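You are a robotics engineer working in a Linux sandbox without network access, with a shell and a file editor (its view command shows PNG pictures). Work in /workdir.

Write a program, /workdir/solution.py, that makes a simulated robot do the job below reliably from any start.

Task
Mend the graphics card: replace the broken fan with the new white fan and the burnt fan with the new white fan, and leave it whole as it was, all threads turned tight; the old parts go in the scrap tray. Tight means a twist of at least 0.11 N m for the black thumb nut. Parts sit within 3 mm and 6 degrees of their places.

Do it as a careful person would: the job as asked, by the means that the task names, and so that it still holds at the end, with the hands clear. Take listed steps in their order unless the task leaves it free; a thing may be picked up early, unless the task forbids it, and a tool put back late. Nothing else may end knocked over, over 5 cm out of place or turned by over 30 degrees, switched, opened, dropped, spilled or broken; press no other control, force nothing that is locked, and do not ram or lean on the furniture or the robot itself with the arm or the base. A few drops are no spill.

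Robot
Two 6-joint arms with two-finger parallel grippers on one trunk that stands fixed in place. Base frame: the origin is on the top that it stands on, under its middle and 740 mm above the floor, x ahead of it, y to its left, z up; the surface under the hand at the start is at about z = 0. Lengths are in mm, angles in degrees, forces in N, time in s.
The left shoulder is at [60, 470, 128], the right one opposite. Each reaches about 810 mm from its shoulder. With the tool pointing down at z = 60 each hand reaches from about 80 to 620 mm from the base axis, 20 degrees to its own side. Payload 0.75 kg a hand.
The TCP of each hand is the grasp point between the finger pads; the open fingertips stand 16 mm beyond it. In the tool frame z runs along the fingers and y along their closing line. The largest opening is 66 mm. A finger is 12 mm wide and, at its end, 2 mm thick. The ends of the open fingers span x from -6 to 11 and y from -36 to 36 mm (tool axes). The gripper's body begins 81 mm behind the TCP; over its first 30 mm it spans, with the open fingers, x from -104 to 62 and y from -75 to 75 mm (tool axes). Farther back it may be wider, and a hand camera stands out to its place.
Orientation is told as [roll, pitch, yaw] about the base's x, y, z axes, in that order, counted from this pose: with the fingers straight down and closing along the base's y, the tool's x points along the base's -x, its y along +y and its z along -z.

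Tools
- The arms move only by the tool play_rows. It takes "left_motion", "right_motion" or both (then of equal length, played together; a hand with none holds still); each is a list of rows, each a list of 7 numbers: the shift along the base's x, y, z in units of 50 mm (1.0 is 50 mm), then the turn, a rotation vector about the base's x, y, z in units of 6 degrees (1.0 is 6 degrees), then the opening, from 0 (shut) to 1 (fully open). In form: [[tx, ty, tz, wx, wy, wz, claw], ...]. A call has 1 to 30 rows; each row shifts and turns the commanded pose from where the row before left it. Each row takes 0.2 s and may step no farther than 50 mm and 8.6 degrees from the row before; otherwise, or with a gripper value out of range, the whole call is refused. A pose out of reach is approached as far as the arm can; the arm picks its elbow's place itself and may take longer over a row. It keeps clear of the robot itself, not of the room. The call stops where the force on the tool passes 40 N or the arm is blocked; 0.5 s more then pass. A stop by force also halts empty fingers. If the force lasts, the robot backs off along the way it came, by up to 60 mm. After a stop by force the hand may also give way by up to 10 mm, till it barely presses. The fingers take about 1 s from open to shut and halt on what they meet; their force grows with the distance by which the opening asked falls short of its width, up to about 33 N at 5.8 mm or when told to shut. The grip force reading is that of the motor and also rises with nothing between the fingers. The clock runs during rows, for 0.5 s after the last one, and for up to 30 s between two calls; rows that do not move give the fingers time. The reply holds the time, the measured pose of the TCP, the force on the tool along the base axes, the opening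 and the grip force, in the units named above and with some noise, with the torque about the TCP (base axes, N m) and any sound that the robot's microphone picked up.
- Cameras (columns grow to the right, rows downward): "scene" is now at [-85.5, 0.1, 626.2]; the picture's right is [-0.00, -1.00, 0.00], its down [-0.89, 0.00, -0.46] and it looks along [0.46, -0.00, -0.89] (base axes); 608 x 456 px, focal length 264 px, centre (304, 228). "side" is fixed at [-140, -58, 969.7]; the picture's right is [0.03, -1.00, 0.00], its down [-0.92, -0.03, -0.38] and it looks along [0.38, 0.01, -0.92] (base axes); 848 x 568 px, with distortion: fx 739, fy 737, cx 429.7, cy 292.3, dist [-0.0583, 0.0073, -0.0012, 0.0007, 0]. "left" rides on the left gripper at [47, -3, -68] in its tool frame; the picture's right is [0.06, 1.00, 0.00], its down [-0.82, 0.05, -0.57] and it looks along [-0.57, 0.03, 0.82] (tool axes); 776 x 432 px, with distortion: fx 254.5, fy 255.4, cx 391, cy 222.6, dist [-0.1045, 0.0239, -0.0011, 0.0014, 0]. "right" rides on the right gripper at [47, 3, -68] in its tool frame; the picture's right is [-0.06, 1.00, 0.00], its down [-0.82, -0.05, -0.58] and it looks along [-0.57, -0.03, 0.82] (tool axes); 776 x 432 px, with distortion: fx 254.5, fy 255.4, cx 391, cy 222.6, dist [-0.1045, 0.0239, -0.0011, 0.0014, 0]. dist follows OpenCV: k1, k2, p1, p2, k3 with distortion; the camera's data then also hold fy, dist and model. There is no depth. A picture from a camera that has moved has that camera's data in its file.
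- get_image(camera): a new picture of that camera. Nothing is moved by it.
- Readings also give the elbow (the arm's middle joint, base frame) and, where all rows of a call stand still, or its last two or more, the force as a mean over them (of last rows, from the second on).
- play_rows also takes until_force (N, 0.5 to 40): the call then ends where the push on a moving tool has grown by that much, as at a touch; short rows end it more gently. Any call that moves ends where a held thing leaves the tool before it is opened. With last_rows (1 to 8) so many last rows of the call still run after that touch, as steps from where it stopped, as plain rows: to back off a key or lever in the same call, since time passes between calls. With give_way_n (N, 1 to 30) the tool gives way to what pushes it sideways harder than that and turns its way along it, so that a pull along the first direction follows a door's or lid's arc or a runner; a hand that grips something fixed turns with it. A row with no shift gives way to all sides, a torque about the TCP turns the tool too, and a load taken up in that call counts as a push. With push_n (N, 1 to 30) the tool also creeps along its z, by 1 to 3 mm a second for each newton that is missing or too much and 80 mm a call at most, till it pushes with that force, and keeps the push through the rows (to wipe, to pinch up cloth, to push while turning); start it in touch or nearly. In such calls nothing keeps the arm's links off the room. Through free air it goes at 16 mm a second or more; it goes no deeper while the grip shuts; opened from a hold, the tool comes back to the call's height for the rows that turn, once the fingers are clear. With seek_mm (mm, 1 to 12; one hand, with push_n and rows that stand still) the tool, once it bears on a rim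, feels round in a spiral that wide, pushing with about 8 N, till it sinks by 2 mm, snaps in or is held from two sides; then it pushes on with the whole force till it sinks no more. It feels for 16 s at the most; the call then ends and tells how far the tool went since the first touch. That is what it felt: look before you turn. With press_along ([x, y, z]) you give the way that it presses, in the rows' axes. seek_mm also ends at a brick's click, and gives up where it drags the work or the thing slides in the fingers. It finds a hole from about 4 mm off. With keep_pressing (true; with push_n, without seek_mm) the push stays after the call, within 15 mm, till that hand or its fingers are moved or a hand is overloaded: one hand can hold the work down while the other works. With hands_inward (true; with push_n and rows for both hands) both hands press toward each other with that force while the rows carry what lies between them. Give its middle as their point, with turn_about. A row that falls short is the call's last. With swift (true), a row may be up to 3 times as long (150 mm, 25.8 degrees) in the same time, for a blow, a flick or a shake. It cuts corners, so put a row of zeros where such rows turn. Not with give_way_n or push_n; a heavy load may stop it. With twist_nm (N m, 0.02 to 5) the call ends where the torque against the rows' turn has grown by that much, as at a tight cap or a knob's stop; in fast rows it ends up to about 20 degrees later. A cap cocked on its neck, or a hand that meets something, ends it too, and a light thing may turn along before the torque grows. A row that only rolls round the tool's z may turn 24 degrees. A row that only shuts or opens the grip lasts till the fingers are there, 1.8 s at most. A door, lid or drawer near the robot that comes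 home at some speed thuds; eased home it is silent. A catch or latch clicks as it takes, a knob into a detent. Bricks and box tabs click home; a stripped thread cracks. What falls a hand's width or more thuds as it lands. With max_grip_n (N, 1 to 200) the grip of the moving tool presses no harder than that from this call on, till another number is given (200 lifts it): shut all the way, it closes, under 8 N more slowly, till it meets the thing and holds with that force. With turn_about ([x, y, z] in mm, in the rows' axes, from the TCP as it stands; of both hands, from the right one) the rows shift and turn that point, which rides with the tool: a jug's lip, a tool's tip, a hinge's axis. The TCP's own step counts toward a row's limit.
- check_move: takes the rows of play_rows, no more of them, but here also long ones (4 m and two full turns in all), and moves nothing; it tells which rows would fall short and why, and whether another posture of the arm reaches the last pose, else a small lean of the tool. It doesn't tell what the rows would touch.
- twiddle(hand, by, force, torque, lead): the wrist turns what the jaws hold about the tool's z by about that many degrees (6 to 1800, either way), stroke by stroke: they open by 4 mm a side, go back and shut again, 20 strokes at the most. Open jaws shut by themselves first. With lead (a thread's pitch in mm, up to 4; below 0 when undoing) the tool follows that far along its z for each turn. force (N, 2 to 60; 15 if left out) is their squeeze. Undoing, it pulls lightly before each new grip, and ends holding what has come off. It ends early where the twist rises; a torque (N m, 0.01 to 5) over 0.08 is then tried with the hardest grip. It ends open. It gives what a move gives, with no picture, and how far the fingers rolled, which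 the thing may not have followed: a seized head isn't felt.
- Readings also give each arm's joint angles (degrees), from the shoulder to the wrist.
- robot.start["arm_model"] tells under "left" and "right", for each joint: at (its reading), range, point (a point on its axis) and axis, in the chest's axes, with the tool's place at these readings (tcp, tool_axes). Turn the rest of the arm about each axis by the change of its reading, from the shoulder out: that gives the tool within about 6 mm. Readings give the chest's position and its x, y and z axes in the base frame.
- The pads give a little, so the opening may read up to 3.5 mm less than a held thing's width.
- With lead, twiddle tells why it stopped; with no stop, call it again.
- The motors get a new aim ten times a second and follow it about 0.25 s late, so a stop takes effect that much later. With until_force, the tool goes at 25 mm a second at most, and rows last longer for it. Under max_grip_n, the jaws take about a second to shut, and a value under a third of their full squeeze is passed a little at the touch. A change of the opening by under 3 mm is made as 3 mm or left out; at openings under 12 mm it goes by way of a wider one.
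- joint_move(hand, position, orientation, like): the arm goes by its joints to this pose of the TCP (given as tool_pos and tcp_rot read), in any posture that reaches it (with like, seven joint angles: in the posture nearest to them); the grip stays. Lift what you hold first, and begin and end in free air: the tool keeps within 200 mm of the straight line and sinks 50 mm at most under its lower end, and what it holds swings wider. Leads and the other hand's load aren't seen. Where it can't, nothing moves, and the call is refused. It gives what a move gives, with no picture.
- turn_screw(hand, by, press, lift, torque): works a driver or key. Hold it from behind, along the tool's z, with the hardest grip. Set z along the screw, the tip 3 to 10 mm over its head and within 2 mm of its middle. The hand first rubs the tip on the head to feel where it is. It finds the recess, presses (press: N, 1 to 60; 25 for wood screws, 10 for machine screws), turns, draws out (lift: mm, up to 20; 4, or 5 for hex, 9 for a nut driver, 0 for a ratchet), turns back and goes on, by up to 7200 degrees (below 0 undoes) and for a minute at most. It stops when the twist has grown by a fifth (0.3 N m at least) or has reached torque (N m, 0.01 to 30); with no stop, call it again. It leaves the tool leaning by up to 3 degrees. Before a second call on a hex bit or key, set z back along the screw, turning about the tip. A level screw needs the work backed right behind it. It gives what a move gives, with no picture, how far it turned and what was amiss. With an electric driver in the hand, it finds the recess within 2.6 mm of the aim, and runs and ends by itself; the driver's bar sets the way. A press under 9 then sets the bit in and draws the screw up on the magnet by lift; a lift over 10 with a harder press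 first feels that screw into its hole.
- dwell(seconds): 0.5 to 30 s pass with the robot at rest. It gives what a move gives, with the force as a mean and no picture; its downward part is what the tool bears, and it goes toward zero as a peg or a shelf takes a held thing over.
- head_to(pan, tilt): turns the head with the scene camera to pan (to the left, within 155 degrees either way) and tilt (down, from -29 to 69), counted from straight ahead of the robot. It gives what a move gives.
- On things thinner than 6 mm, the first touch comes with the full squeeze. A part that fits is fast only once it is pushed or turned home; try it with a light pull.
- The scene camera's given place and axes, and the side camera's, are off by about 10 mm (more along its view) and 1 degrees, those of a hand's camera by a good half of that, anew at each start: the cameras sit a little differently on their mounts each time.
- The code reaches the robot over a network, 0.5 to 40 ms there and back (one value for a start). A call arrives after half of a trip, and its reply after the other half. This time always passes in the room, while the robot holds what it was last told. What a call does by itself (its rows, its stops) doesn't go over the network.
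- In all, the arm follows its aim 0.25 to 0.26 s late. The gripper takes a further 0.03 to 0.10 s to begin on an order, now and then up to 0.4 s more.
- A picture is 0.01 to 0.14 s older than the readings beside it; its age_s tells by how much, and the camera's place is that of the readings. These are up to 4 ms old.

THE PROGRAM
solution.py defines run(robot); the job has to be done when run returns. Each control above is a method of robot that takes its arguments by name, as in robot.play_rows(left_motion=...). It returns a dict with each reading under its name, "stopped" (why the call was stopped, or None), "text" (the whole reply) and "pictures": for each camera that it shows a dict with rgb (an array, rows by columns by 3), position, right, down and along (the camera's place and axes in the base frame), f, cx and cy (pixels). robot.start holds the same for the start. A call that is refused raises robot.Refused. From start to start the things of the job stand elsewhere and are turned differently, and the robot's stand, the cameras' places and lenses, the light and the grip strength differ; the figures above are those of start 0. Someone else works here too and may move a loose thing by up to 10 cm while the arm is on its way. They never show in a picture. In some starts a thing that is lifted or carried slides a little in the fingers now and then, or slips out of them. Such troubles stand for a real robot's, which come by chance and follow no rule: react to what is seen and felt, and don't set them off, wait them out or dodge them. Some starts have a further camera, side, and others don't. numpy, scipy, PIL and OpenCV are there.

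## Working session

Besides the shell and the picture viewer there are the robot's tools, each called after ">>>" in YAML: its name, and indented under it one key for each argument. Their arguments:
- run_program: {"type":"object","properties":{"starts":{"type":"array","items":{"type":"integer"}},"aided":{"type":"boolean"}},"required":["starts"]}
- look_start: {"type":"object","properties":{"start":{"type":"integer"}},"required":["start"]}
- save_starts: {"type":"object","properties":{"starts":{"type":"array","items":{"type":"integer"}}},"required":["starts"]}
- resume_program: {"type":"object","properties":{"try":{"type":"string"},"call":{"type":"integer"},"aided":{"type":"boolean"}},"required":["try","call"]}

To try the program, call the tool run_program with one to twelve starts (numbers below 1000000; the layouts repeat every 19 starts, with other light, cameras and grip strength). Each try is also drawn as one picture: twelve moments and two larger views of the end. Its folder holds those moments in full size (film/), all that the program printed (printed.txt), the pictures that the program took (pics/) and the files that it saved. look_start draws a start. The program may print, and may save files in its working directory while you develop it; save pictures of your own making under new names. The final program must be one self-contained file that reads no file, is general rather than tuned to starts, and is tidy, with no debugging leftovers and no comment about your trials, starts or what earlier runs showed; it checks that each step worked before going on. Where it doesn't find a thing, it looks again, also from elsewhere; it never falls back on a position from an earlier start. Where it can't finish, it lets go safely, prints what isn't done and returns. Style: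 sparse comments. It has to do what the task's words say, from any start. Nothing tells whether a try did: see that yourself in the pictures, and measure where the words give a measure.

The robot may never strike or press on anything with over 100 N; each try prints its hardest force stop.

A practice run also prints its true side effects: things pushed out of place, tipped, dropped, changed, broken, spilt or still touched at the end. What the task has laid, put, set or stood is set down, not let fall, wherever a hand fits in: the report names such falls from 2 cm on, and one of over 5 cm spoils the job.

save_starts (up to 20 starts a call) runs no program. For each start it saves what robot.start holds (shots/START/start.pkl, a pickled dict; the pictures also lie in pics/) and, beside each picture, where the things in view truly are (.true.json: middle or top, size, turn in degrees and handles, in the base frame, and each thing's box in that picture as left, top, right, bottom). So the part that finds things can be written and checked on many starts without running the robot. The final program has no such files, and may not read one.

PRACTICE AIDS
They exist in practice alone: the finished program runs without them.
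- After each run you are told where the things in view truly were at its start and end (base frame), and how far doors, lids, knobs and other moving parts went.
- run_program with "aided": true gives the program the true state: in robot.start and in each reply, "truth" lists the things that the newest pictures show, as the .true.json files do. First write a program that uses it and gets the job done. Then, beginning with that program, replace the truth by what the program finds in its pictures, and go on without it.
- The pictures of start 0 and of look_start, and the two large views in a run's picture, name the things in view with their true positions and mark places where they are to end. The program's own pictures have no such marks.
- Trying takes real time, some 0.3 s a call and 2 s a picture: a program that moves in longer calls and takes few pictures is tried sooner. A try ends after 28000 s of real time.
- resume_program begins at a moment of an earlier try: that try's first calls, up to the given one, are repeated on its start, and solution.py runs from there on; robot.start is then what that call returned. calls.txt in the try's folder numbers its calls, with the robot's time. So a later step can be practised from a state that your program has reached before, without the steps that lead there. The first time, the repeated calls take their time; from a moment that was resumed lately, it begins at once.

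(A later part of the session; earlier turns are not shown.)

```bash
cd /workdir && ls && wc -l src/* && cat src/a_geom.py src/b_vision.py
```

```text
base.py
build.py
cams10.pkl
core.py
dev.py
dev2.py
ed.py
exp.py
exp_drop.py
fing.pkl
fing1.py
fing2.py
fing3.pkl
fing3.py
kin.py
lg.py
nuts.pkl
ortho.py
pics
runs
sheet.py
shots
show.py
slides.py
solution.py
src
src_030
src_037
start0
t1.py
t2.py
t3.py
t4.py
t5.py
t6.py
v
vis.py
  100 src/a_geom.py
  176 src/b_vision.py
  197 src/c_things.py
  434 src/d_arm.py
  665 src/e_job.py
  117 src/y_dev.py
 1689 total
"""Mends the graphics card: nuts and shroud off, two fans swapped, shroud and nuts on again.

Lengths are in mm and angles in degrees. A thing's frame lies in the middle of its underside.
"""
import contextlib
import itertools

import cv2
import numpy as np
from scipy import linalg, ndimage
from scipy.spatial.transform import Rotation

DOWN = np.diag([-1., 1., -1.])
JOINTS = [0, 1, 3, 4, 5, 6]
WRIST = np.arange(6) > 2
TIP = 15.
HAND = 200.
REACH = 582.
TRAVEL_Z = 115.
MEETING = (200, 0, 250)
BENCH = np.mgrid[-120:420:4., -560:560:4.]
SEATS = (-58, 0, 58)
STUDS = (-99, 99)
SEAT_Z, SHROUD_Z, NUT_Z, THREAD_Z = 48., 54., 63., 68.4


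class Trouble(Exception):
    """A step did not work out."""


# ---------------------------------------------------------------- geometry

def rot(vector):
    return Rotation.from_rotvec(np.radians(vector)).as_matrix()


def pose(R, p):
    T = np.eye(4)
    T[:3, :3], T[:3, 3] = R, p
    return T


def inv(T):
    return pose(T[:3, :3].T, -T[:3, :3].T @ T[:3, 3])


def apply(T, points):
    return np.asarray(points, float) @ T[:3, :3].T + T[:3, 3]


def twist(x):
    return pose(rot(x[3:]), x[:3])


def flat(x, y, z=0., yaw=0.):
    return twist([x, y, z, 0, 0, yaw])


def up(T, by):
    return flat(0, 0, by) @ T


def down(p, yaw=0., pitch=0.):
    return pose(rot([0, 0, yaw]) @ rot([0, pitch, 0]) @ DOWN, p)


def diff(A, B=np.eye(4)):
    turn = Rotation.from_matrix(A[:3, :3] @ B[:3, :3].T).as_rotvec()
    return np.r_[A[:3, 3] - B[:3, 3], np.degrees(turn)]


def heading(T):
    return np.degrees(np.arctan2(-T[0, 1], T[1, 1]))


def slant(T):
    return np.degrees(np.arccos(min(1., abs(T[2, 2]))))


def level(T):
    return flat(*T[:3, 3], heading(T))


def apart(A, B):
    return np.hypot(*(A - B)[:2, 3])


def wrap(angle, period=360.):
    return (angle + period / 2) % period - period / 2


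def spiral(k, gap):
    return flat(*rot([0, 0, 137 * k])[0] * gap * np.sqrt(k))


def box(x, y, half_x, half_y):
    """Signed distance from a rectangle."""
    return np.maximum(abs(x) - half_x, abs(y) - half_y)


# ---------------------------------------------------------------- pictures

def sample(image, uv, border=cv2.BORDER_REPLICATE):
    uv = np.clip(uv, -1e4, 1e4).astype(np.float32)
    return cv2.remap(image, uv[..., 0], uv[..., 1], cv2.INTER_LINEAR, borderMode=border)


def ramp(x, low, high):
    return np.clip((x - low) / (high - low), 0, 1)


def redness(rgb):
    r, g, b = np.moveaxis(rgb, -1, 0)
    return ramp((r - g - 1.5 * abs(g - b)) / (r + g + b + 30), .02, .12)


def blueness(rgb):
    return (rgb[..., 2] - rgb[..., 0]) / (rgb.sum(-1) + 30)


def brightness(rgb):
    return np.log(rgb.max(-1) + 15)


def dotness(rgb, step):
    """Small bright spots with dark all round: the screws in a fan's corners."""
    light = cv2.GaussianBlur(np.log(rgb.mean(-1) + 15), (0, 0), .5 / step)
    a = np.arange(-np.ceil(4 / step), np.ceil(4 / step) + 1) * step
    circle = abs(np.hypot(*np.meshgrid(a, a)) - 3.3) < step / 2
    return ramp(light - cv2.dilate(light, circle.astype(np.uint8)), 0, .25)


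class View:
    def __init__(self, picture):
        self.rgb = np.asarray(picture['rgb'], np.float32)
        self.f = np.array([picture['f'], picture.get('fy', picture['f'])], float)
        self.c = np.array([picture['cx'], picture['cy']], float)
        self.dist = np.array(picture.get('dist', np.zeros(5)), float)
        axes = np.array([picture['right'], picture['down'], picture['along']]).T
        self.T = pose(Rotation.from_matrix(axes).as_matrix(), picture['position'])
        self.free = np.ones(self.rgb.shape[:2], np.float32)

    def project(self, P):
        z = np.maximum(P[..., 2], 1e-3)
        x, y = P[..., 0] / z, P[..., 1] / z
        k1, k2, p1, p2, k3 = self.dist
        r2 = np.minimum(x * x + y * y, 9)
        d = 1 + r2 * (k1 + r2 * (k2 + r2 * k3))
        return self.c + self.f * np.stack([x * d + 2 * p1 * x * y + p2 * (r2 + 2 * x * x),
                                           y * d + p1 * (r2 + 2 * y * y) + 2 * p2 * x * y], -1)

    def read(self, X, x, y, z):
        """Colours at points of the frame X, and whether they are in sight."""
        P = apply(X, np.stack(np.broadcast_arrays(x, y, z), -1))
        uv = self.project(P)
        return sample(self.rgb, uv), (sample(self.free, uv, cv2.BORDER_CONSTANT) > .99) & (P[..., 2] > 10)

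    def hide(self, outline):
        mask = np.zeros(self.free.shape, np.uint8)
        cv2.fillPoly(mask, [np.round(np.clip(outline, -3000, 3000)).astype(np.int32)], 1)
        self.free[cv2.dilate(mask, np.ones((7, 7), np.uint8)) > 0] = 0

    def normals(self, X, E):
        P = apply(X, E[:, :3])
        uv = self.project(P)
        along = self.project(P + .2 * E[:, 3:6] @ X[:3, :3].T) - uv
        along /= np.linalg.norm(along, axis=1)[:, None] + 1e-9
        across = along[:, ::-1] * [1, -1]
        outward = self.project(P + .2 * E[:, 6:9] @ X[:3, :3].T) - uv
        return uv, across * np.where((across * outward).sum(1) < 0, -1, 1)[:, None], along


# Edge points are rows of place, direction and outward normal.

def line(a, b, normal, step=3.):
    a, b = np.array(a, float), np.array(b, float)
    length = np.linalg.norm(b - a)
    n = max(1, round(length / step))
    places = a + (np.arange(n)[:, None] + .5) / n * (b - a)
    return np.hstack([places, np.tile((b - a) / length, (n, 1)), np.tile(normal, (n, 1))])


def ring(centre, radius, sign=1, n=36):
    a = np.arange(n) * 2 * np.pi / n
    out = np.c_[np.cos(a), np.sin(a), 0 * a]
    return np.hstack([centre + radius * out, np.cross([0, 0, 1], out), sign * out])


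def moved(T, E):
    return np.hstack([apply(T, E[:, :3]), E[:, 3:6] @ T[:3, :3].T, E[:, 6:] @ T[:3, :3].T])


def facing(X, E):
    return ((inv(X)[:3, 3] - E[:, :3]) * E[:, 6:]).sum(1)


def silhouette(X, half_x, half_y, top, corner):
    """Outline of a box: its top edges, and its bottom edges on the sides that face the camera."""
    x, y = half_x - corner, half_y - corner
    E = np.vstack([line([-x, s * half_y, top], [x, s * half_y, top], [0, s, 0]) for s in (-1, 1)]
                  + [line([s * half_x, -y, top], [s * half_x, y, top], [s, 0, 0]) for s in (-1, 1)])
    E[facing(X, E) > 0, 2] = 0
    return E


def steepest(channel, uv, across, along, reach):
    """Offset and slope of the steepest fall of the channel along each normal."""
    d = np.arange(-reach - 1.5, reach + 1.51, .5)
    profile = sum(sample(channel, uv[:, None] + d[:, None] * across[:, None] + k * along[:, None]) for k in (-1, 0, 1))
    slope = -ndimage.gaussian_filter1d(profile, 1.5, axis=1, order=1, mode='nearest') * 2 / 3
    score = slope * np.exp(-.5 * (d / (reach + 1)) ** 2)
    score[:, 1:-1] *= (slope[:, 1:-1] >= slope[:, 2:]) & (slope[:, 1:-1] >= slope[:, :-2])
    k, i = np.arange(len(uv)), score[:, 2:-2].argmax(1) + 2
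    a, b, c = slope[k, i - 1], slope[k, i], slope[k, i + 1]
    return d[i] + .25 * np.clip((a - c) / np.minimum(a - 2 * b + c, -1e-6), -1, 1), b * (score[k, i] > 0)


def fit(view, place, edges, P, reaches, x):
    """Fits the model's pose in the camera, place(x), to the picture from x on; the prior is 0 with covariance P.

    Returns x, its covariance, the number of edge points found and their share of those in sight.
    """
    prior = np.linalg.inv(P)
    for reach in reaches:
        X = place(x)
        parts, in_sight = [], 0
        for channel, E in edges(view, X):
            uv, across, along = view.normals(X, E)
            seen = view.read(X, *E[None, :, :3].transpose(2, 0, 1))[1][0]
            d, slope = steepest(channel, uv, across, along, reach)
            parts.append(np.hstack([E[:, :3], uv + across * d[:, None], across])[seen & (slope > 2.5)])
            in_sight += seen.sum()
        points, found, across = np.hsplit(np.vstack(parts), [3, 5])
        if len(points) < 8:
            return x, P, 0, 0.

        def residual(x):
            return ((view.project(apply(place(x), points)) - found) * across).sum(1)

        r = residual(x)
        J = np.array([(residual(x + d) - r) * 100 for d in np.eye(len(x)) * .01]).T
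        dx = np.zeros(len(x))
        for scale in np.geomspace(max(reach / 2, .6), max(reach / 8, .5), 6):
            w = (1 + ((r + J @ dx) / scale) ** 2) ** -1.5 / max(.8, reach / 3) ** 2
            H = J.T @ (w[:, None] * J) + prior
            dx = -np.linalg.solve(H, J.T @ (w * r) + prior @ x)
        x = x + dx
    good = int((abs(residual(x)) < 1).sum())
    return x, np.linalg.inv(H), good, good / in_sight


def match(view, X, pattern, span, turns, step):
    """Slides and turns a pattern in the frame X; returns its best places as (score, pose in that frame)."""
    top, radius, evidence, template = pattern
    k, n = int(np.ceil(radius / step)), int(span / step)
    grid = np.arange(-n - k, n + k + 1) * step
    rgb, seen = view.read(X, grid[:, None], grid, top)
    seen = seen.astype(np.float32)
    shown = evidence(rgb, step).astype(np.float32) * seen
    x, y = np.meshgrid(grid[n:-n], grid[n:-n], indexing='ij')
    scores = []
    for turn in np.radians(turns):
        weights = template(x * np.cos(turn) + y * np.sin(turn), y * np.cos(turn) - x * np.sin(turn))
        score = 0
        for sign in (1, -1):
            mask = (weights * sign > 0).astype(np.float32)
            if mask.any():
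                total, share = (cv2.matchTemplate(m, mask / mask.sum(), cv2.TM_CCORR) for m in (shown, seen))
                score = score + np.where(share > .25, sign * total / np.maximum(share, .25), -9) - .15 * (1 - share)
        scores.append(score)
    best, turn = np.max(scores, 0), np.asarray(turns)[np.argmax(scores, 0)]
    peaks = np.argwhere((best == ndimage.maximum_filter(best, k | 1)) & (best > 0))
    found = [(best[i, j], flat((i - n) * step, (j - n) * step, 0, turn[i, j])) for i, j in peaks]
    return sorted(found, key=lambda item: -item[0])
```

```bash
cd /workdir && cat src/c_things.py
```

```text
# ---------------------------------------------------------------- the things

def band(distance, inner, outer):
    """Template: 1 inside a shape and -1 in a band round it."""
    return 1. * (distance < 0) - ((distance > inner) & (distance < outer))


def screw_edges(view, fans):
    E = np.vstack([ring([x, y, 12], 1.9, 1, 10) for x in (-20.5, 20.5) for y in (-20.5, 20.5)])
    return view.rgb.mean(2), np.vstack([moved(T, E) for T in fans])


def screw_template(x, y):
    return 1. * (np.hypot(abs(x) - 20.5, abs(y) - 20.5) < 1.2)


class Thing:
    """near and far: patterns for a hand's camera and the head's, as (height, radius, evidence, template).

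    home is a part's pose in the card's frame, and like_turn the angle between its possible grips.
    """
    period, like_turn, step, turn_step, turn_limit = 180, 180, 2., 2, 25
    spread, fallen_spread = (20, 20, 1.5, .3, .3, 10), (20, 20, 6, 8, 8, 10)
    starts, reaches = [(0, 0)], (12, 8, 5, 3, 2)
    least, least_share, likeness = 50, .7, .55
    play, reaches_held, least_held = (3, .5, 3, .7, 5, .7), (10, 6, 3, 2), 40
    pad, room, shifts, trust = 3, 14, [0], 1

    def __init__(self, name, home=None, seated=True):
        self.name, self.home, self.seated = name, home, seated and home is not None
        self.T, self.fallen, self.overturned, self.handled, self.failed_grips = None, False, False, False, []

    @property
    def far(self):
        return self.near

    def turns(self, limit):
        n = int(min(limit, self.period / 2) / self.turn_step)
        return np.arange(-n, n + 1) * self.turn_step

    def grip(self, yaw, pitch=0, shift=0):
        """The tool's pose in the thing's frame when it holds the thing."""
        return flat(0, 0, 0, yaw) @ down([shift, 0, self.grip_z + abs(pitch) / 25], 0, pitch) @ flat(-self.pad, 0, -TIP)

    def lose(self, T):
        self.T, self.seated, self.fallen = flat(*T[:2, 3], 0, heading(T)), False, True

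    def landings(self):
        """Rounds of guesses at a fallen thing's height and tilt: flat, then propped up; or aloft in the other hand."""
        if slant(self.T) > 60:
            return [[self.T @ flat(0, 0, z) for z in (-12, 0, 12)]]
        tilts = [rot(angle * axis) for angle in (14, 28) for axis in ring(0, 1, n=8)[:, :3]]
        return [[pose(R, [*self.T[:2, 3], z]) @ flat(0, 0, 0, heading(self.T)) for R in turns for z in heights]
                for turns, heights in (([np.eye(3)], range(0, 76, 12)), (tilts, (4, 14, 54, 66)))]


class Shroud(Thing):
    size, width, grip_z, shifts = (108, 29, 9), 58, 1.8, [0, -30, 30, -60, 60, -90, 90]
    near = (9, 125, lambda rgb, step: redness(rgb),
            lambda x, y: band(np.maximum(box(x, y, 107, 28), 23 - np.hypot(np.minimum(abs(x), abs(abs(x) - 58)), y)), 3, 12))

    def edges(self, view, X):
        z = 2.5 if self.overturned else 9
        E = np.vstack([line([s * 108, a, z], [s * 108, a + 13, z], [s, 0, 0]) for s in (-1, 1) for a in (-25, 12)]
                      + [ring([x, 0, z], 22, -1) for x in SEATS])
        sides = silhouette(X, 108, 29, 9, 4)
        red = view.rgb @ np.float32([1, -.5, -.5])
        return [(red, np.vstack([sides[sides[:, 7] != 0], E[facing(X, E) < 3]]))]


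class Fan(Thing):
    """Seen by the four screws in its top or, when overturned, by its outline and struts."""
    size, width, grip_z, shifts = (25, 25, 12), 50, 3.5, [0, -14, 14]
    period, like_turn, turn_limit = 90, 90, 45
    spread = (20, 20, 4, 1.5, 1.5, 10)
    least = 24
    reaches_held, least_held = (8, 5, 3, 2), 18
    white = True
    likeness = property(lambda self: .6 if self.white else .4)
    step = property(lambda self: 1.5 if self.overturned else .7)
    turn_step = property(lambda self: 6 if self.overturned else 3)
    reaches = property(lambda self: (8, 6, 4, 3, 2, 2) if self.overturned else (4, 3, 2, 2))
    trust = property(lambda self: .2 if self.overturned else 1)

    @property
    def near(self):
        if not self.overturned:
            return 12, 32, dotness, screw_template
        return (12, 46, lambda rgb, step: -brightness(rgb),
                lambda x, y: band(box(x, y, 24, 24), 4, 9) * (np.hypot(x, y) > 22) - self.white * (np.hypot(x, y) < 19))

    @property
    def far(self):
        if self.white:
            return 12, 30, lambda rgb, step: np.log(rgb.min(-1) + 15) / 1.5, lambda x, y: band(np.hypot(x, y) - 13, 9, 14)
        return 8, 46, lambda rgb, step: -brightness(rgb), lambda x, y: band(np.hypot(x, y) - 27, 10, 18) * (np.hypot(x, y) > 12)

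    def edges(self, view, X):
        if not self.overturned:
            return [screw_edges(view, [np.eye(4)])]
        strut = np.vstack([line([2.5, s * 1.5, 12], [17.5, s * 1.5, 12], [0, s, 0], 2.5) for s in (-1, 1)])
        struts = [moved(flat(0, 0, 0, angle), strut) for angle in range(0, 360, 90)] * self.white
        return [(-40 * brightness(view.rgb), np.vstack([silhouette(X, *self.size, 2), *struts]))]


def around(view, X, radii, z):
    a = np.radians(np.arange(0, 360, 5.))
    r = np.array(radii, float)[:, None]
    return (a,) + view.read(X, r * np.cos(a), r * np.sin(a), z)


def printed(view, X):
    """Whether the place lies on white paper, such as the leaflet with its pictures of parts."""
    blue = blueness(view.rgb)
    bench = np.median(view.rgb[blue > np.median(blue)].min(-1))
    return (around(view, X, [50, 70, 90], 0)[1].min(-1) > 2 * bench).mean() > .35


def hub_colour(view, X):
    return np.median(around(view, X, [7.5], 11.5)[1][0], 0)


def blade_phase(view, X):
    """Direction of one of the seven blades, in the fan's frame."""
    a, rgb, _ = around(view, X, [13, 15, 17, 19], 7)
    light = np.clip(rgb.mean(-1) / np.percentile(rgb.mean(-1), 50), 0, 1).mean(0)
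    return np.degrees(np.angle((light * np.exp(7j * a)).sum())) / 7


class Nut(Thing):
    size, width, grip_z = (9, 9, 18), 18, 6.5
    period, like_turn, step, pad, room = 0, 15, 1., 0, 13
    turned = 0
    spread, fallen_spread = (20, 20, 2, .05, .05, .05), (20, 20, 8, .05, .05, .05)
    starts, reaches = [(0, 0), *ring(0, 4.5, n=6)[:, :2], *ring(0, 9, n=12)[:, :2]], (5, 3, 2, 2)
    least, least_share, likeness = 18, .6, .85
    play, reaches_held, least_held = (2, .3, 2, .3, .5, .3), (8, 5, 3, 2), 8
    near = (13, 22, lambda rgb, step: -brightness(rgb), lambda x, y: band(np.hypot(x, y) - 8, 6, 12))

    def edges(self, view, X):
        rings = np.array([ring([0, 0, z], r) for r, z in ((8.8, 18), (8.8, 6), (7, 0))])
        eye = inv(X)[:3, 3]
        out = ((rings[..., :2] - eye[:2]) * rings[..., 6:8]).sum(-1) / (eye[2] - rings[..., 2])
        return [(-view.rgb.max(2), rings[out.argmax(0), np.arange(rings.shape[1])])]


class Tray(Thing):
    size = (85, 55, 28)
    reaches = (24, 12, 8, 5, 3, 2)
    near = (14, 122, lambda rgb, step: redness(rgb), lambda x, y: band(box(x, y, 82, 52), 8, 20))

    def edges(self, view, X):
        return [(100 * redness(view.rgb), silhouette(X, *self.size, 8))]


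class Card(Thing):
    """The card in its clamp, seen by its shroud or, when that is off, by the fans in their seats."""
    size = (145, 60, 81)
    spread = (20, 20, .1, .03, .03, 10)

    def __init__(self):
        super().__init__('graphics card')
        self.shroud = Shroud('shroud', flat(0, 0, SHROUD_Z))
        self.nuts = [Nut('thumb nut', flat(x, 0, NUT_Z)) for x in STUDS]
        self.fans = [Fan('fan', flat(x, 0, SEAT_Z)) for x in SEATS]

    parts = property(lambda self: [self.shroud, *self.nuts, *self.fans])
    seats = property(lambda self: [fan.home for fan in self.fans if fan.seated])
    covered = property(lambda self: self.shroud.seated)
    step = property(lambda self: 2. if self.covered else .8)
    turn_step = property(lambda self: 2 if self.covered else 1)
    reaches = property(lambda self: (16, 10, 6, 3, 2) if self.covered else (4, 3, 2, 2))
    least = property(lambda self: 40 if self.covered else 30)
    likeness = property(lambda self: .55 if self.covered else .8)

    @property
    def near(self):
        if self.covered:
            return (NUT_Z,) + Shroud.near[1:]
        return SEAT_Z + 12, 86, dotness, lambda x, y: sum(screw_template(x - seat[0, 3], y) for seat in self.seats)

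    @property
    def far(self):
        if self.covered:
            return self.near
        return (SEAT_Z, 140, lambda rgb, step: ramp(-blueness(rgb), -.1, -.02) - redness(rgb),
                lambda x, y: band(box(x, y, 105, 26), 16, 30))

    def edges(self, view, X):
        if self.covered:
            return [(channel, moved(self.shroud.home, E)) for channel, E in self.shroud.edges(view, X @ self.shroud.home)]
        side = line([-2.4, 5, 60], [2.4, 5, 60], [0, 1, 0], 1.2)
        E = np.vstack([moved(flat(x, 0, 0, a), side) for x in STUDS for a in range(0, 360, 60)])
        brass = view.rgb @ np.float32([.5, .5, -1])
        return [screw_edges(view, self.seats), (brass, E[facing(X, E) < 0])]
```

```bash
cd /workdir && cat src/d_arm.py
```

```text
# ---------------------------------------------------------------- the arms

def finger_edges(width):
    E = np.vstack([line([8.54, 2.16, 14], [15.74, 18, -22], [1, 0, .5], 1.6),
                   line([6.5, .04, 15.12], [.5, -.06, 14.9], [0, -.2, 1], .75),
                   line([-2.23, .15, 13], [-23.28, 6.02, -45], [-1, 0, 0], 2)])
    E[:, 1] += width / 2
    return np.vstack([E, E * np.tile([1, -1, 1], 3)])


def camera_mount(view, given, width):
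    """The hand camera's true pose in the tool's frame, from the fingers in its picture."""
    E, light = finger_edges(width), view.rgb.max(2)
    soft = cv2.GaussianBlur(np.clip(light, 40, 100), (0, 0), 2)
    across = view.normals(inv(given), E)[1]
    shifts = np.array(list(itertools.product(range(-12, 13), range(-12, 13), range(-20, 21, 2))))
    uv = view.project(apply(inv(given), E[:, :3]) - shifts[:, None])
    best = shifts[(sample(soft, uv + 3 * across) - sample(soft, uv - 3 * across)).mean(1).argmax()]
    x, _, _, share = fit(view, lambda x: inv(given @ twist(x)), lambda *_: [(-light, E)],
                         np.diag([6, 6, 10, .75, .75, .75]) ** 2, (6, 3, 2, 2), np.r_[best, 0, 0, 0])
    return given @ twist(x), share


def about_pads(x):
    return flat(0, 0, 10) @ twist(x) @ flat(0, 0, -10)


def polyline(points):
    return np.vstack([np.linspace(a, b, 8) for a, b in zip(points, points[1:])])


class Chain:
    """An arm's kinematics."""

    def __init__(self, start, hand):
        model, chest = start['arm_model'][hand], np.array(start['chest position'])
        self.zero = np.array(model['at'])[JOINTS]
        self.points = np.array(model['point'])[JOINTS] + chest
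        self.axes = np.array(model['axis'])[JOINTS]
        self.axes /= np.linalg.norm(self.axes, axis=1)[:, None]
        self.tool = pose(Rotation.from_matrix(np.array(model['tool_axes']).T).as_matrix(), model['tcp'] + chest)

    def links(self, q):
        turns = [pose(R, p - R @ p) for p, R in zip(self.points, rot(self.axes * (q - self.zero)[:, None]))]
        return np.array(list(itertools.accumulate(turns, np.matmul)))

    def fk(self, q):
        return self.links(q)[-1] @ self.tool

    def jacobian(self, q, ahead=0.):
        links = self.links(q)
        axes = np.einsum('nij,nj->ni', links[:, :3, :3], self.axes)
        points = np.einsum('nij,nj->ni', links[:, :3, :3], self.points) + links[:, :3, 3]
        point = apply(links[-1] @ self.tool, [0, 0, ahead])
        return np.vstack([np.radians(np.cross(axes, point - points)).T, axes.T])

    def ik(self, T, q):
        for _ in range(60):
            step = np.linalg.solve(self.jacobian(q), diff(T, self.fk(q)))
            q = q + step / max(1, abs(step).max() / 12)
            if abs(step).max() < 1e-3:
                return q
        raise Trouble('a pose is out of reach')


class Arm:
    """Moves one arm in true poses.

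    The joints' offsets from their readings are estimated from the pictures, together with the pose of the
    thing looked at. Their sag and friction are learned as the arm moves, and the aim leads them by that much.
    """
    FRICTION = np.array([.36, .68, .35, .06, .06, .4])
    SCATTER = np.array([.1, .12, .18, .08, .08, .15])

    def __init__(self, robot, hand):
        self.robot, self.hand = robot, hand
        self.chain = Chain(robot.start, hand)
        self.shoulder = self.chain.points[1]
        self.read(robot.start)
        self.command, self.aim, self.opening = self.reading, self.q, 1.
        self.drag = np.c_[np.zeros(6), self.FRICTION]
        self.drag_P = np.array([np.diag(s) ** 2 for s in zip([.15, .4, .3, .1, .1, .15], [.1, .2, .1, 0, 0, .12])])
        self.offsets, self.q_seen = np.zeros(6), self.q
        self.P = np.diag([1, 1.5, 1.5, 2.5, 2.5, 3] + [0] * 6) ** 2
        self.subject = self.held = self.hold = self.view = None
        self.in_step, self.busy = False, False
        self.given_mount = self.mount = inv(self.reading) @ View(robot.start['pictures'][hand]).T
        self.clockwise = -np.sign(self.chain.jacobian(self.q)[5, 5])

    def read(self, reply):
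        self.position, self.angles = reply[self.hand + '_tool_pos'], reply[self.hand + '_tcp_rot']
        self.joints = reply[self.hand + '_joint angles']
        self.reading = pose(Rotation.from_euler('xyz', self.angles, degrees=True).as_matrix() @ DOWN, self.position)
        self.q = self.chain.ik(self.reading, np.array(self.joints)[JOINTS])
        self.width = reply[self.hand + '_grip_width']
        self.torque = -np.dot(reply[self.hand + '_moment'], self.reading[:3, 2])
        self.r = reply  #dev

    def at(self):
        return self.chain.fk(self.q + self.offsets)

    # Reach

    def stretch(self, T):
        return np.linalg.norm(apply(T, [0, 0, -HAND]) - self.shoulder)

    def outward(self, T):
        way = (T[:3, 3] - self.shoulder) * [1, 1, 0]
        return way / np.linalg.norm(way)

    def bearing(self, T):
        return np.degrees(np.arctan2(*self.outward(T)[1::-1]))

    def handy_yaw(self, T, period):
        """Of the frame's like turns, the one that twists the wrist least."""
        twisted = heading(T) - self.bearing(T)
        return wrap(twisted, period) - twisted

    def cramp(self, T):
        """How much too near the gripper's body comes to the arm's own foot or to the trunk."""
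        x, y, _ = apply(inv(T), [[*self.shoulder[:2], T[2, 3] + 95], [0, 0, T[2, 3] + 95]]).T
        return max(0, *[100, 40] - np.hypot(np.maximum(abs(x + 21) - 83, 0), np.maximum(abs(y) - 75, 0)))

    def within_reach(self, T):
        axis = np.cross(self.outward(T), [0, 0, 1])
        leaned = (pose(rot(axis * angle) @ T[:3, :3], T[:3, 3]) for angle in range(60))
        return next((L for L in leaned if self.stretch(L) <= REACH + 4), T)

    # Commands

    def sync(self):
        """Makes the commanded pose known again, as it is not at first, after a stop or after falling short."""
        self.command, self.aim, self.in_step = self.reading, self.q, False
        self.read(self.robot.joint_move(hand=self.hand, position=self.position, orientation=self.angles, like=self.joints))
        self.in_step = True
        self.drag_P[:, 0, 0] += .15 ** 2

    def play(self, aims, opening=None):
        self.opening = self.opening if opening is None else opening
        rows, start, here = [], self.q, self.at()
        for aim in aims:
            step = diff(self.chain.fk(aim), self.command)
            most = 8.2 if (aim - self.aim)[:5].any() else 23.6
            n = int(max(np.linalg.norm(step[:3]) / 48, np.linalg.norm(step[3:]) / most)) + 1
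            rows += [(step / n / [50, 50, 50, 6, 6, 6]).tolist() + [float(self.opening)]] * n
            self.command, self.aim = self.chain.fk(aim), aim
        stopped = None
        while rows and not stopped:
            reply = self.robot.play_rows(**{self.hand + '_motion': rows[:30]})
            self.read(reply)
            rows, stopped = rows[30:], reply['stopped']
            dev_reply(self, reply)  #dev
        self.drag_P[:, 0, 0] += (.006 * abs(self.q - start)[:5].max()) ** 2
        if stopped:
            self.command, self.aim, self.in_step = self.reading, self.q, False
        if self.held and self.width < self.held.width - 5:
            lost, self.held = self.held, None
            lost.lose((self.at() if stopped else here) @ self.hold)
            self.subject = None
            raise Trouble(f'the {lost.name} slipped out of the fingers')
        if stopped:
            raise Trouble(stopped)

    def lead(self, q, way=0):
        sag = self.chain.jacobian(q)[2] * [0, .11, .14, 0, 0, 0]
        return sag + self.drag[:, 0] + way * self.drag[:, 1]

    def learn(self, way, freed=False):
        miss = self.aim - self.q - self.lead(self.q, way)
        if not self.in_step or abs(miss).max() > 2:
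            return
        for j in np.flatnonzero((abs(way) > .99) | WRIST & freed):
            h, P = np.array([1, way[j]]), self.drag_P[j]
            P[0, 0] += (.3 * self.SCATTER[j]) ** 2
            gain = P @ h / (h @ P @ h + self.SCATTER[j] ** 2)
            self.drag[j] += gain * miss[j]
            P -= np.outer(gain, h @ P)

    def grip(self, opening):
        self.play([self.aim], opening)

    def relax(self):
        self.play([self.q + self.lead(self.q)])

    def roll(self, by):
        self.play(np.linspace(self.aim, self.aim + [0, 0, 0, 0, 0, by * self.clockwise], int(abs(by) / 23.5) + 2)[1:])

    def roll_to(self, angle):
        self.roll(angle - self.aim[5] * self.clockwise)

    def move(self, *goals, step=35., opening=None):
        """Straight lines through free air; the last joint takes its own way so that it stays in range."""
        q, aims, arm = self.q + self.offsets, [], np.array([1, 1, 1, 1, 1, 0])
        for goal in goals:
            end = self.chain.ik(goal, q)
            end[5] = np.clip(wrap(end[5]), -172, 172)
            start, spin = self.chain.fk(q * arm), np.array([q[5], end[5]])
            d = diff(self.chain.fk(end * arm), start)
            turn = d[3:] + [0, 0, self.clockwise * (spin[0] - spin[1])]
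            n = int(max(np.linalg.norm(d[:3]) / step, np.linalg.norm(turn) / 7.5)) + 1
            for s in np.arange(1, n + 1) / n:
                p = self.chain.ik(pose(rot(d[3:] * s) @ start[:3, :3], start[:3, 3] + d[:3] * s), q * arm)
                p[5] += spin @ [1 - s, s]
                way, q = np.clip((p - q) / .05, -1, 1), p
                aims.append(q - self.offsets + self.lead(q - self.offsets, way))
        self.play(aims + aims[-1:], opening)
        if (abs(self.aim - self.q)[:5] > [2, 3, 3, 1, 1]).any():
            dev('   FELL SHORT', self.aim - self.q)  #dev
            self.sync()
        else:
            self.learn(way)

    def swing(self, T, opening=None):
        """For turning the hand from down to level and back, where the forearm rolls a long way."""
        here = self.at()
        d = diff(T, here)
        self.move(*[pose(rot(d[3:] * s) @ here[:3, :3], here[:3, 3] + d[:3] * s) for s in np.arange(1, 15) / 14], opening=opening)

    def beside_middle(self):
        side = np.sign(self.shoulder[1])
        return down([MEETING[0], side * 200, MEETING[2]], -90 * side)

    def travel(self, T, opening=None):
        if slant(self.at()) > 55:
            self.move(self.at() @ flat(0, 0, -35), step=12)
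            self.swing(self.beside_middle())
        here, goals = self.at(), [T]
        if apart(here, T) > 25 or np.linalg.norm(diff(here, T)[3:]) > 20:
            goals = [up(P, TRAVEL_Z - P[2, 3]) for P in (here, T) if P[2, 3] < TRAVEL_Z] + goals
        self.move(*map(self.within_reach, goals), opening=opening)

    # Fine moves

    def nudge(self, dq, rows=2, shake=False):
        """A small step of the joints; a shake of the last one frees the wrist, which then needs no lead."""
        sticky = ~(WRIST & shake)
        way = np.sign(dq) * (abs(dq) > [.01, .01, .01, .02, .02, .15]) * sticky
        half = self.drag[:, 1] / 2
        resting = np.clip(self.aim - self.q - self.lead(self.q), -half, half) * (way == 0) * sticky
        aims = self.q + self.lead(self.q + dq, way) + resting + np.outer(np.linspace(0, 1, rows) if rows > 2 else (1, 1), dq)
        aims[0, 5] += 1.5 * shake
        self.play(aims)
        return way

    def settle(self, T, side=.6, height=1., tilt=1., yaw=.5):
        """Brings the fingertips to the pose, leaving as many of the sticky joints alone as it can."""
        weights, tips = np.array([20, 20, 1 / height, 1 / tilt, 1 / tilt, 10]), flat(0, 0, TIP)
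        for attempt in range(12):
            miss, J = diff(T @ tips, self.at() @ tips), self.chain.jacobian(self.q + self.offsets, TIP)
            for large in ([], [1], [0], [2], [0, 1], [1, 2], [0, 2], [0, 1, 2]):
                used, dq = large + [3, 4, 5], np.zeros(6)
                dq[used] = np.linalg.lstsq(weights[:, None] * J[:, used], weights * miss, rcond=None)[0]
                left = miss - J @ dq
                if max(abs(left[2]) / height, np.hypot(*left[3:5]) / tilt) < 1 + (attempt / 7) ** 2 and np.hypot(*left[:2]) < .1:
                    break
            if not large and np.hypot(*miss[:2]) < side and abs(miss[5]) < yaw:
                break
            if abs(dq).max() > 4:
                self.move(T, step=15)
            else:
                q0 = self.q  #dev
                self.learn(self.nudge(dq, shake=True), freed=True)
                if VERBOSE: dev('      nudge', miss, dq, self.q - q0 - dq)  #dev
        dev('   settle', attempt, -diff(T @ tips, self.at() @ tips))  #dev
        if np.linalg.norm(diff(T @ tips, self.at() @ tips)[:3]) > 4:
            raise Trouble('the hand does not get to its place')

    def plumb(self, q):
        """Joint step that lowers the fingertips straight by 1 mm, with the shoulder and the wrist alone."""
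        dq, used = np.zeros(6), [1, 3, 4, 5]
        dq[used] = np.linalg.solve(self.chain.jacobian(q, TIP)[np.ix_([0, 1, 2, 5], used)], [0, 0, -1, 0])
        return dq

    def above(self, T, by):
        """The pose from which sinking by that much leads to T."""
        q = self.chain.ik(T, self.q)
        return self.chain.fk(q - by * self.plumb(q - by / 2 * self.plumb(q)))

    def sink(self, by):
        """Returns the share of the way that the hand went."""
        q, before = self.q + self.offsets, apply(self.at(), [0, 0, TIP])[2]
        self.nudge(by * self.plumb(q + by / 2 * self.plumb(q)), 2 + int(abs(by) / 3))
        return (before - apply(self.at(), [0, 0, TIP])[2]) / by

    def give(self):
        """The way down that one degree of the shoulder makes: a measure for light pushes."""
        return 1 / abs(self.plumb(self.q)[1])

    def touch_down(self, limit, share=.65):
        floor = self.at()[2, 3] - limit
        while self.sink(self.give()) > share:
            if self.at()[2, 3] < floor:
                raise Trouble('nothing bears the part')

    def steer(self, T, shake=0.):
        """The shoulder's aim creeps down, to a light push at most, while the wrist keeps the fingertips over T.

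        Returns whether something bears the hand.
        """
        J, tips = self.chain.jacobian(self.q + self.offsets, TIP), flat(0, 0, TIP)
        miss, way = diff(T @ tips, self.at() @ tips)[[0, 1, 5]], np.zeros(6)
        way[1] = -np.sign(J[2, 1])

        def push():
            return (self.aim - self.q - self.lead(self.q, way))[1] * way[1]

        aim = self.aim + way * (np.clip(push() + .25, 0, .9) - push())
        dq = np.r_[0, 0, 0, .7 * np.linalg.solve(J[[0, 1, 5], 3:], miss)]
        sticky = np.sign(dq) * (abs(dq) > [0, 0, 0, .04, .04, .2]) * (not shake)
        aim = np.where(WRIST & ((sticky != 0) | bool(shake)), self.q + dq + self.lead(self.q, sticky), aim)
        self.play(aim + np.outer([shake, -shake, 0] if shake else [0, 0], np.arange(6) == 5))
        if VERBOSE: dev('      steer', miss, round(push(), 2), self.r[self.hand + '_ft_force'])  #dev
        return push() > .65

    def lift(self, by):
        goal = self.at()[2, 3] + by
        for _ in range(5):
            if self.at()[2, 3] < goal - 3:
                self.sink(self.at()[2, 3] - goal)

    # Holding

    def grasp(self, thing, grip):
        """Shuts the fingers on a thing; grip is the pose meant for the tool in the thing's frame."""
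        self.grip(0)
        self.subject = None
        if abs(self.width + 1.5 - thing.width) > 2.5:
            raise Trouble(f'the fingers did not close on the {thing.name}')
        self.held, self.hold = thing, twist(diff(inv(self.at()) @ thing.T @ grip) * [1, 0, 1, 0, 1, 0]) @ inv(grip)
        thing.seated, thing.handled, thing.failed_grips = False, True, []

    def release(self, room):
        self.relax()
        thing, self.held, self.subject = self.held, None, None
        thing.T = self.at() @ self.hold
        self.grip(min(1, (thing.width + room) / 66))

    def carried(self):
        return self.at() @ self.hold

    # Seeing

    def snap(self):
        picture = self.robot.get_image(camera=self.hand)['pictures'][self.hand]
        dev_picture(self, picture)  #dev
        return View(picture)

    def picture(self, with_load=False):
        view, to_camera = self.snap(), inv(self.mount)
        rim = polyline(np.array([[-30, 8, -62], [-1.5, 0, 15], [8.4, 0, 15.2], [8.4, 1.8, 15.2], [18.5, 24, -36],
                                 [22, 45, -45], [20, 70, -60]]) + [0, self.width / 2, 0])
        for side in (1, -1):
            uv = view.project(apply(to_camera, rim * [1, side, 1]))
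            far = uv[-1, 0] + side * 600
            view.hide(np.vstack([uv, [far, uv[-1, 1]], [far, 900], [uv[0, 0], 900]]))
        if self.held and not with_load:
            loop = polyline(np.array([[1, 1, 0], [1, -1, 0], [-1, -1, 0], [-1, 1, 0], [1, 1, 0]]))
            for z in (0, .5, 1):
                view.hide(view.project(apply(to_camera @ self.hold, (loop + [0, 0, z]) * self.held.size)))
        return view

    def calibrate(self):
        self.mount, share = camera_mount(self.snap(), self.given_mount, self.width)
        dev('   mount', self.hand, diff(inv(self.given_mount) @ self.mount), share)  #dev
        return share > .6

    def seen(self, T):
        return inv(self.at() @ self.mount) @ T

    def refine(self, thing, T, start):
        """Fits the thing and the joints' offsets to the picture; returns merit, pose, offsets and covariance."""
        way = abs(self.q - self.q_seen)[:5].max()
        drift = np.r_[np.array([.06, .06, .06, .15, .15]) + .01 * way, .05 + .001 * way, .1, .1, 0, 0, 0, .02]
        x, P = np.r_[np.zeros(6), diff(inv(thing.T) @ T)], self.P + np.diag(drift ** 2)
        if thing is self.subject and np.hypot(*x[6:8]) < 8 and abs(x[11]) < 5:
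            T = thing.T
        else:
            T, spread = (T, thing.fallen_spread) if thing.fallen else (level(T), thing.spread)
            x, P = np.zeros(12), linalg.block_diag(P[:6, :6], np.diag(spread) ** 2)
        x[6:8] += start

        def place(x):
            return inv(self.chain.fk(self.q + self.offsets + x[:6]) @ self.mount) @ T @ twist(x[6:])

        x, P, count, share = fit(self.view, place, thing.edges, P, thing.reaches, x)
        doubt = np.trace(np.linalg.inv(np.linalg.inv(P)[6:, 6:])[:2, :2]) ** .5
        FITS.append((count, round(float(share), 2), round(float(doubt), 1)))  #dev
        sound = count >= thing.least and share > thing.least_share and doubt < 2.5 + 6 * thing.fallen
        return count * share * sound * thing.trust, T @ twist(x[6:]), self.offsets + x[:6], P

    def locate(self, thing, places, span, limit, allowed):
        found = [(score, T @ D) for T in places
                 for score, D in match(self.view, self.seen(T), thing.near, span, thing.turns(limit), thing.step)]
        found = sorted((item for item in found if item[0] > .45 and allowed(item[1])), key=lambda item: -item[0])
        fits = [self.refine(thing, T, start) for _, T in found[:2 + min(len(places), 12)] for start in thing.starts]
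        fits = [result for result in fits if result[0] and allowed(result[1])]
        dev_look(self, thing, found, fits)  #dev
        return [(*result, thing.overturned) for result in fits]

    def look(self, thing, span=40, allowed=lambda T: True):
        """Finds a thing near its last known place, lying anyhow if it fell; corrects its pose and the joints' offsets."""
        self.view, rounds, faces, limit = self.picture(), [[thing.T]], [thing.overturned], thing.turn_limit
        if thing.fallen and thing is not self.subject:
            rounds, faces, span, limit = thing.landings(), [not thing.overturned] + faces, span + 30, 90
        for places in rounds:
            fits = []
            for thing.overturned in faces:
                fits += self.locate(thing, places, span, limit, allowed)
            if fits:
                _, thing.T, self.offsets, self.P, thing.overturned = max(fits, key=lambda result: result[0])
                self.subject, self.q_seen = thing, self.q
                return True
        return False

    def inspect(self):
        """Measures how the held thing sits in the fingers, where it may have slid or swung."""
        thing, view = self.held, self.picture(with_load=True)

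        def fit_from(hold, start):
            x, _, count, share = fit(view, lambda x: inv(self.mount) @ about_pads(x) @ hold, thing.edges,
                                     np.diag(thing.play) ** 2, thing.reaches_held, np.array(start, float))
            FITS.append((count * share - np.linalg.norm(x), count, round(share, 2), x))  #dev
            return (count * share - np.linalg.norm(x)) * (count >= thing.least_held and share > .6), about_pads(x) @ hold

        for swings in ([0], [-12, 12, -24, 24, -36, 36]):
            fits = [fit_from(about_pads([0, 0, 0, 0, swing, 0]) @ self.hold, [dx, 0, dz, 0, 0, 0])
                    for swing in swings for dx in (0, -3, 3) for dz in (0, 4)]
            merit, hold = max(fits, key=lambda result: result[0])
            dev('   inspect', thing.name, swings, *max(FITS, key=lambda f: f[0])[1:]); FITS.clear()  #dev
            if merit > 0:
                self.hold = hold
                return
```

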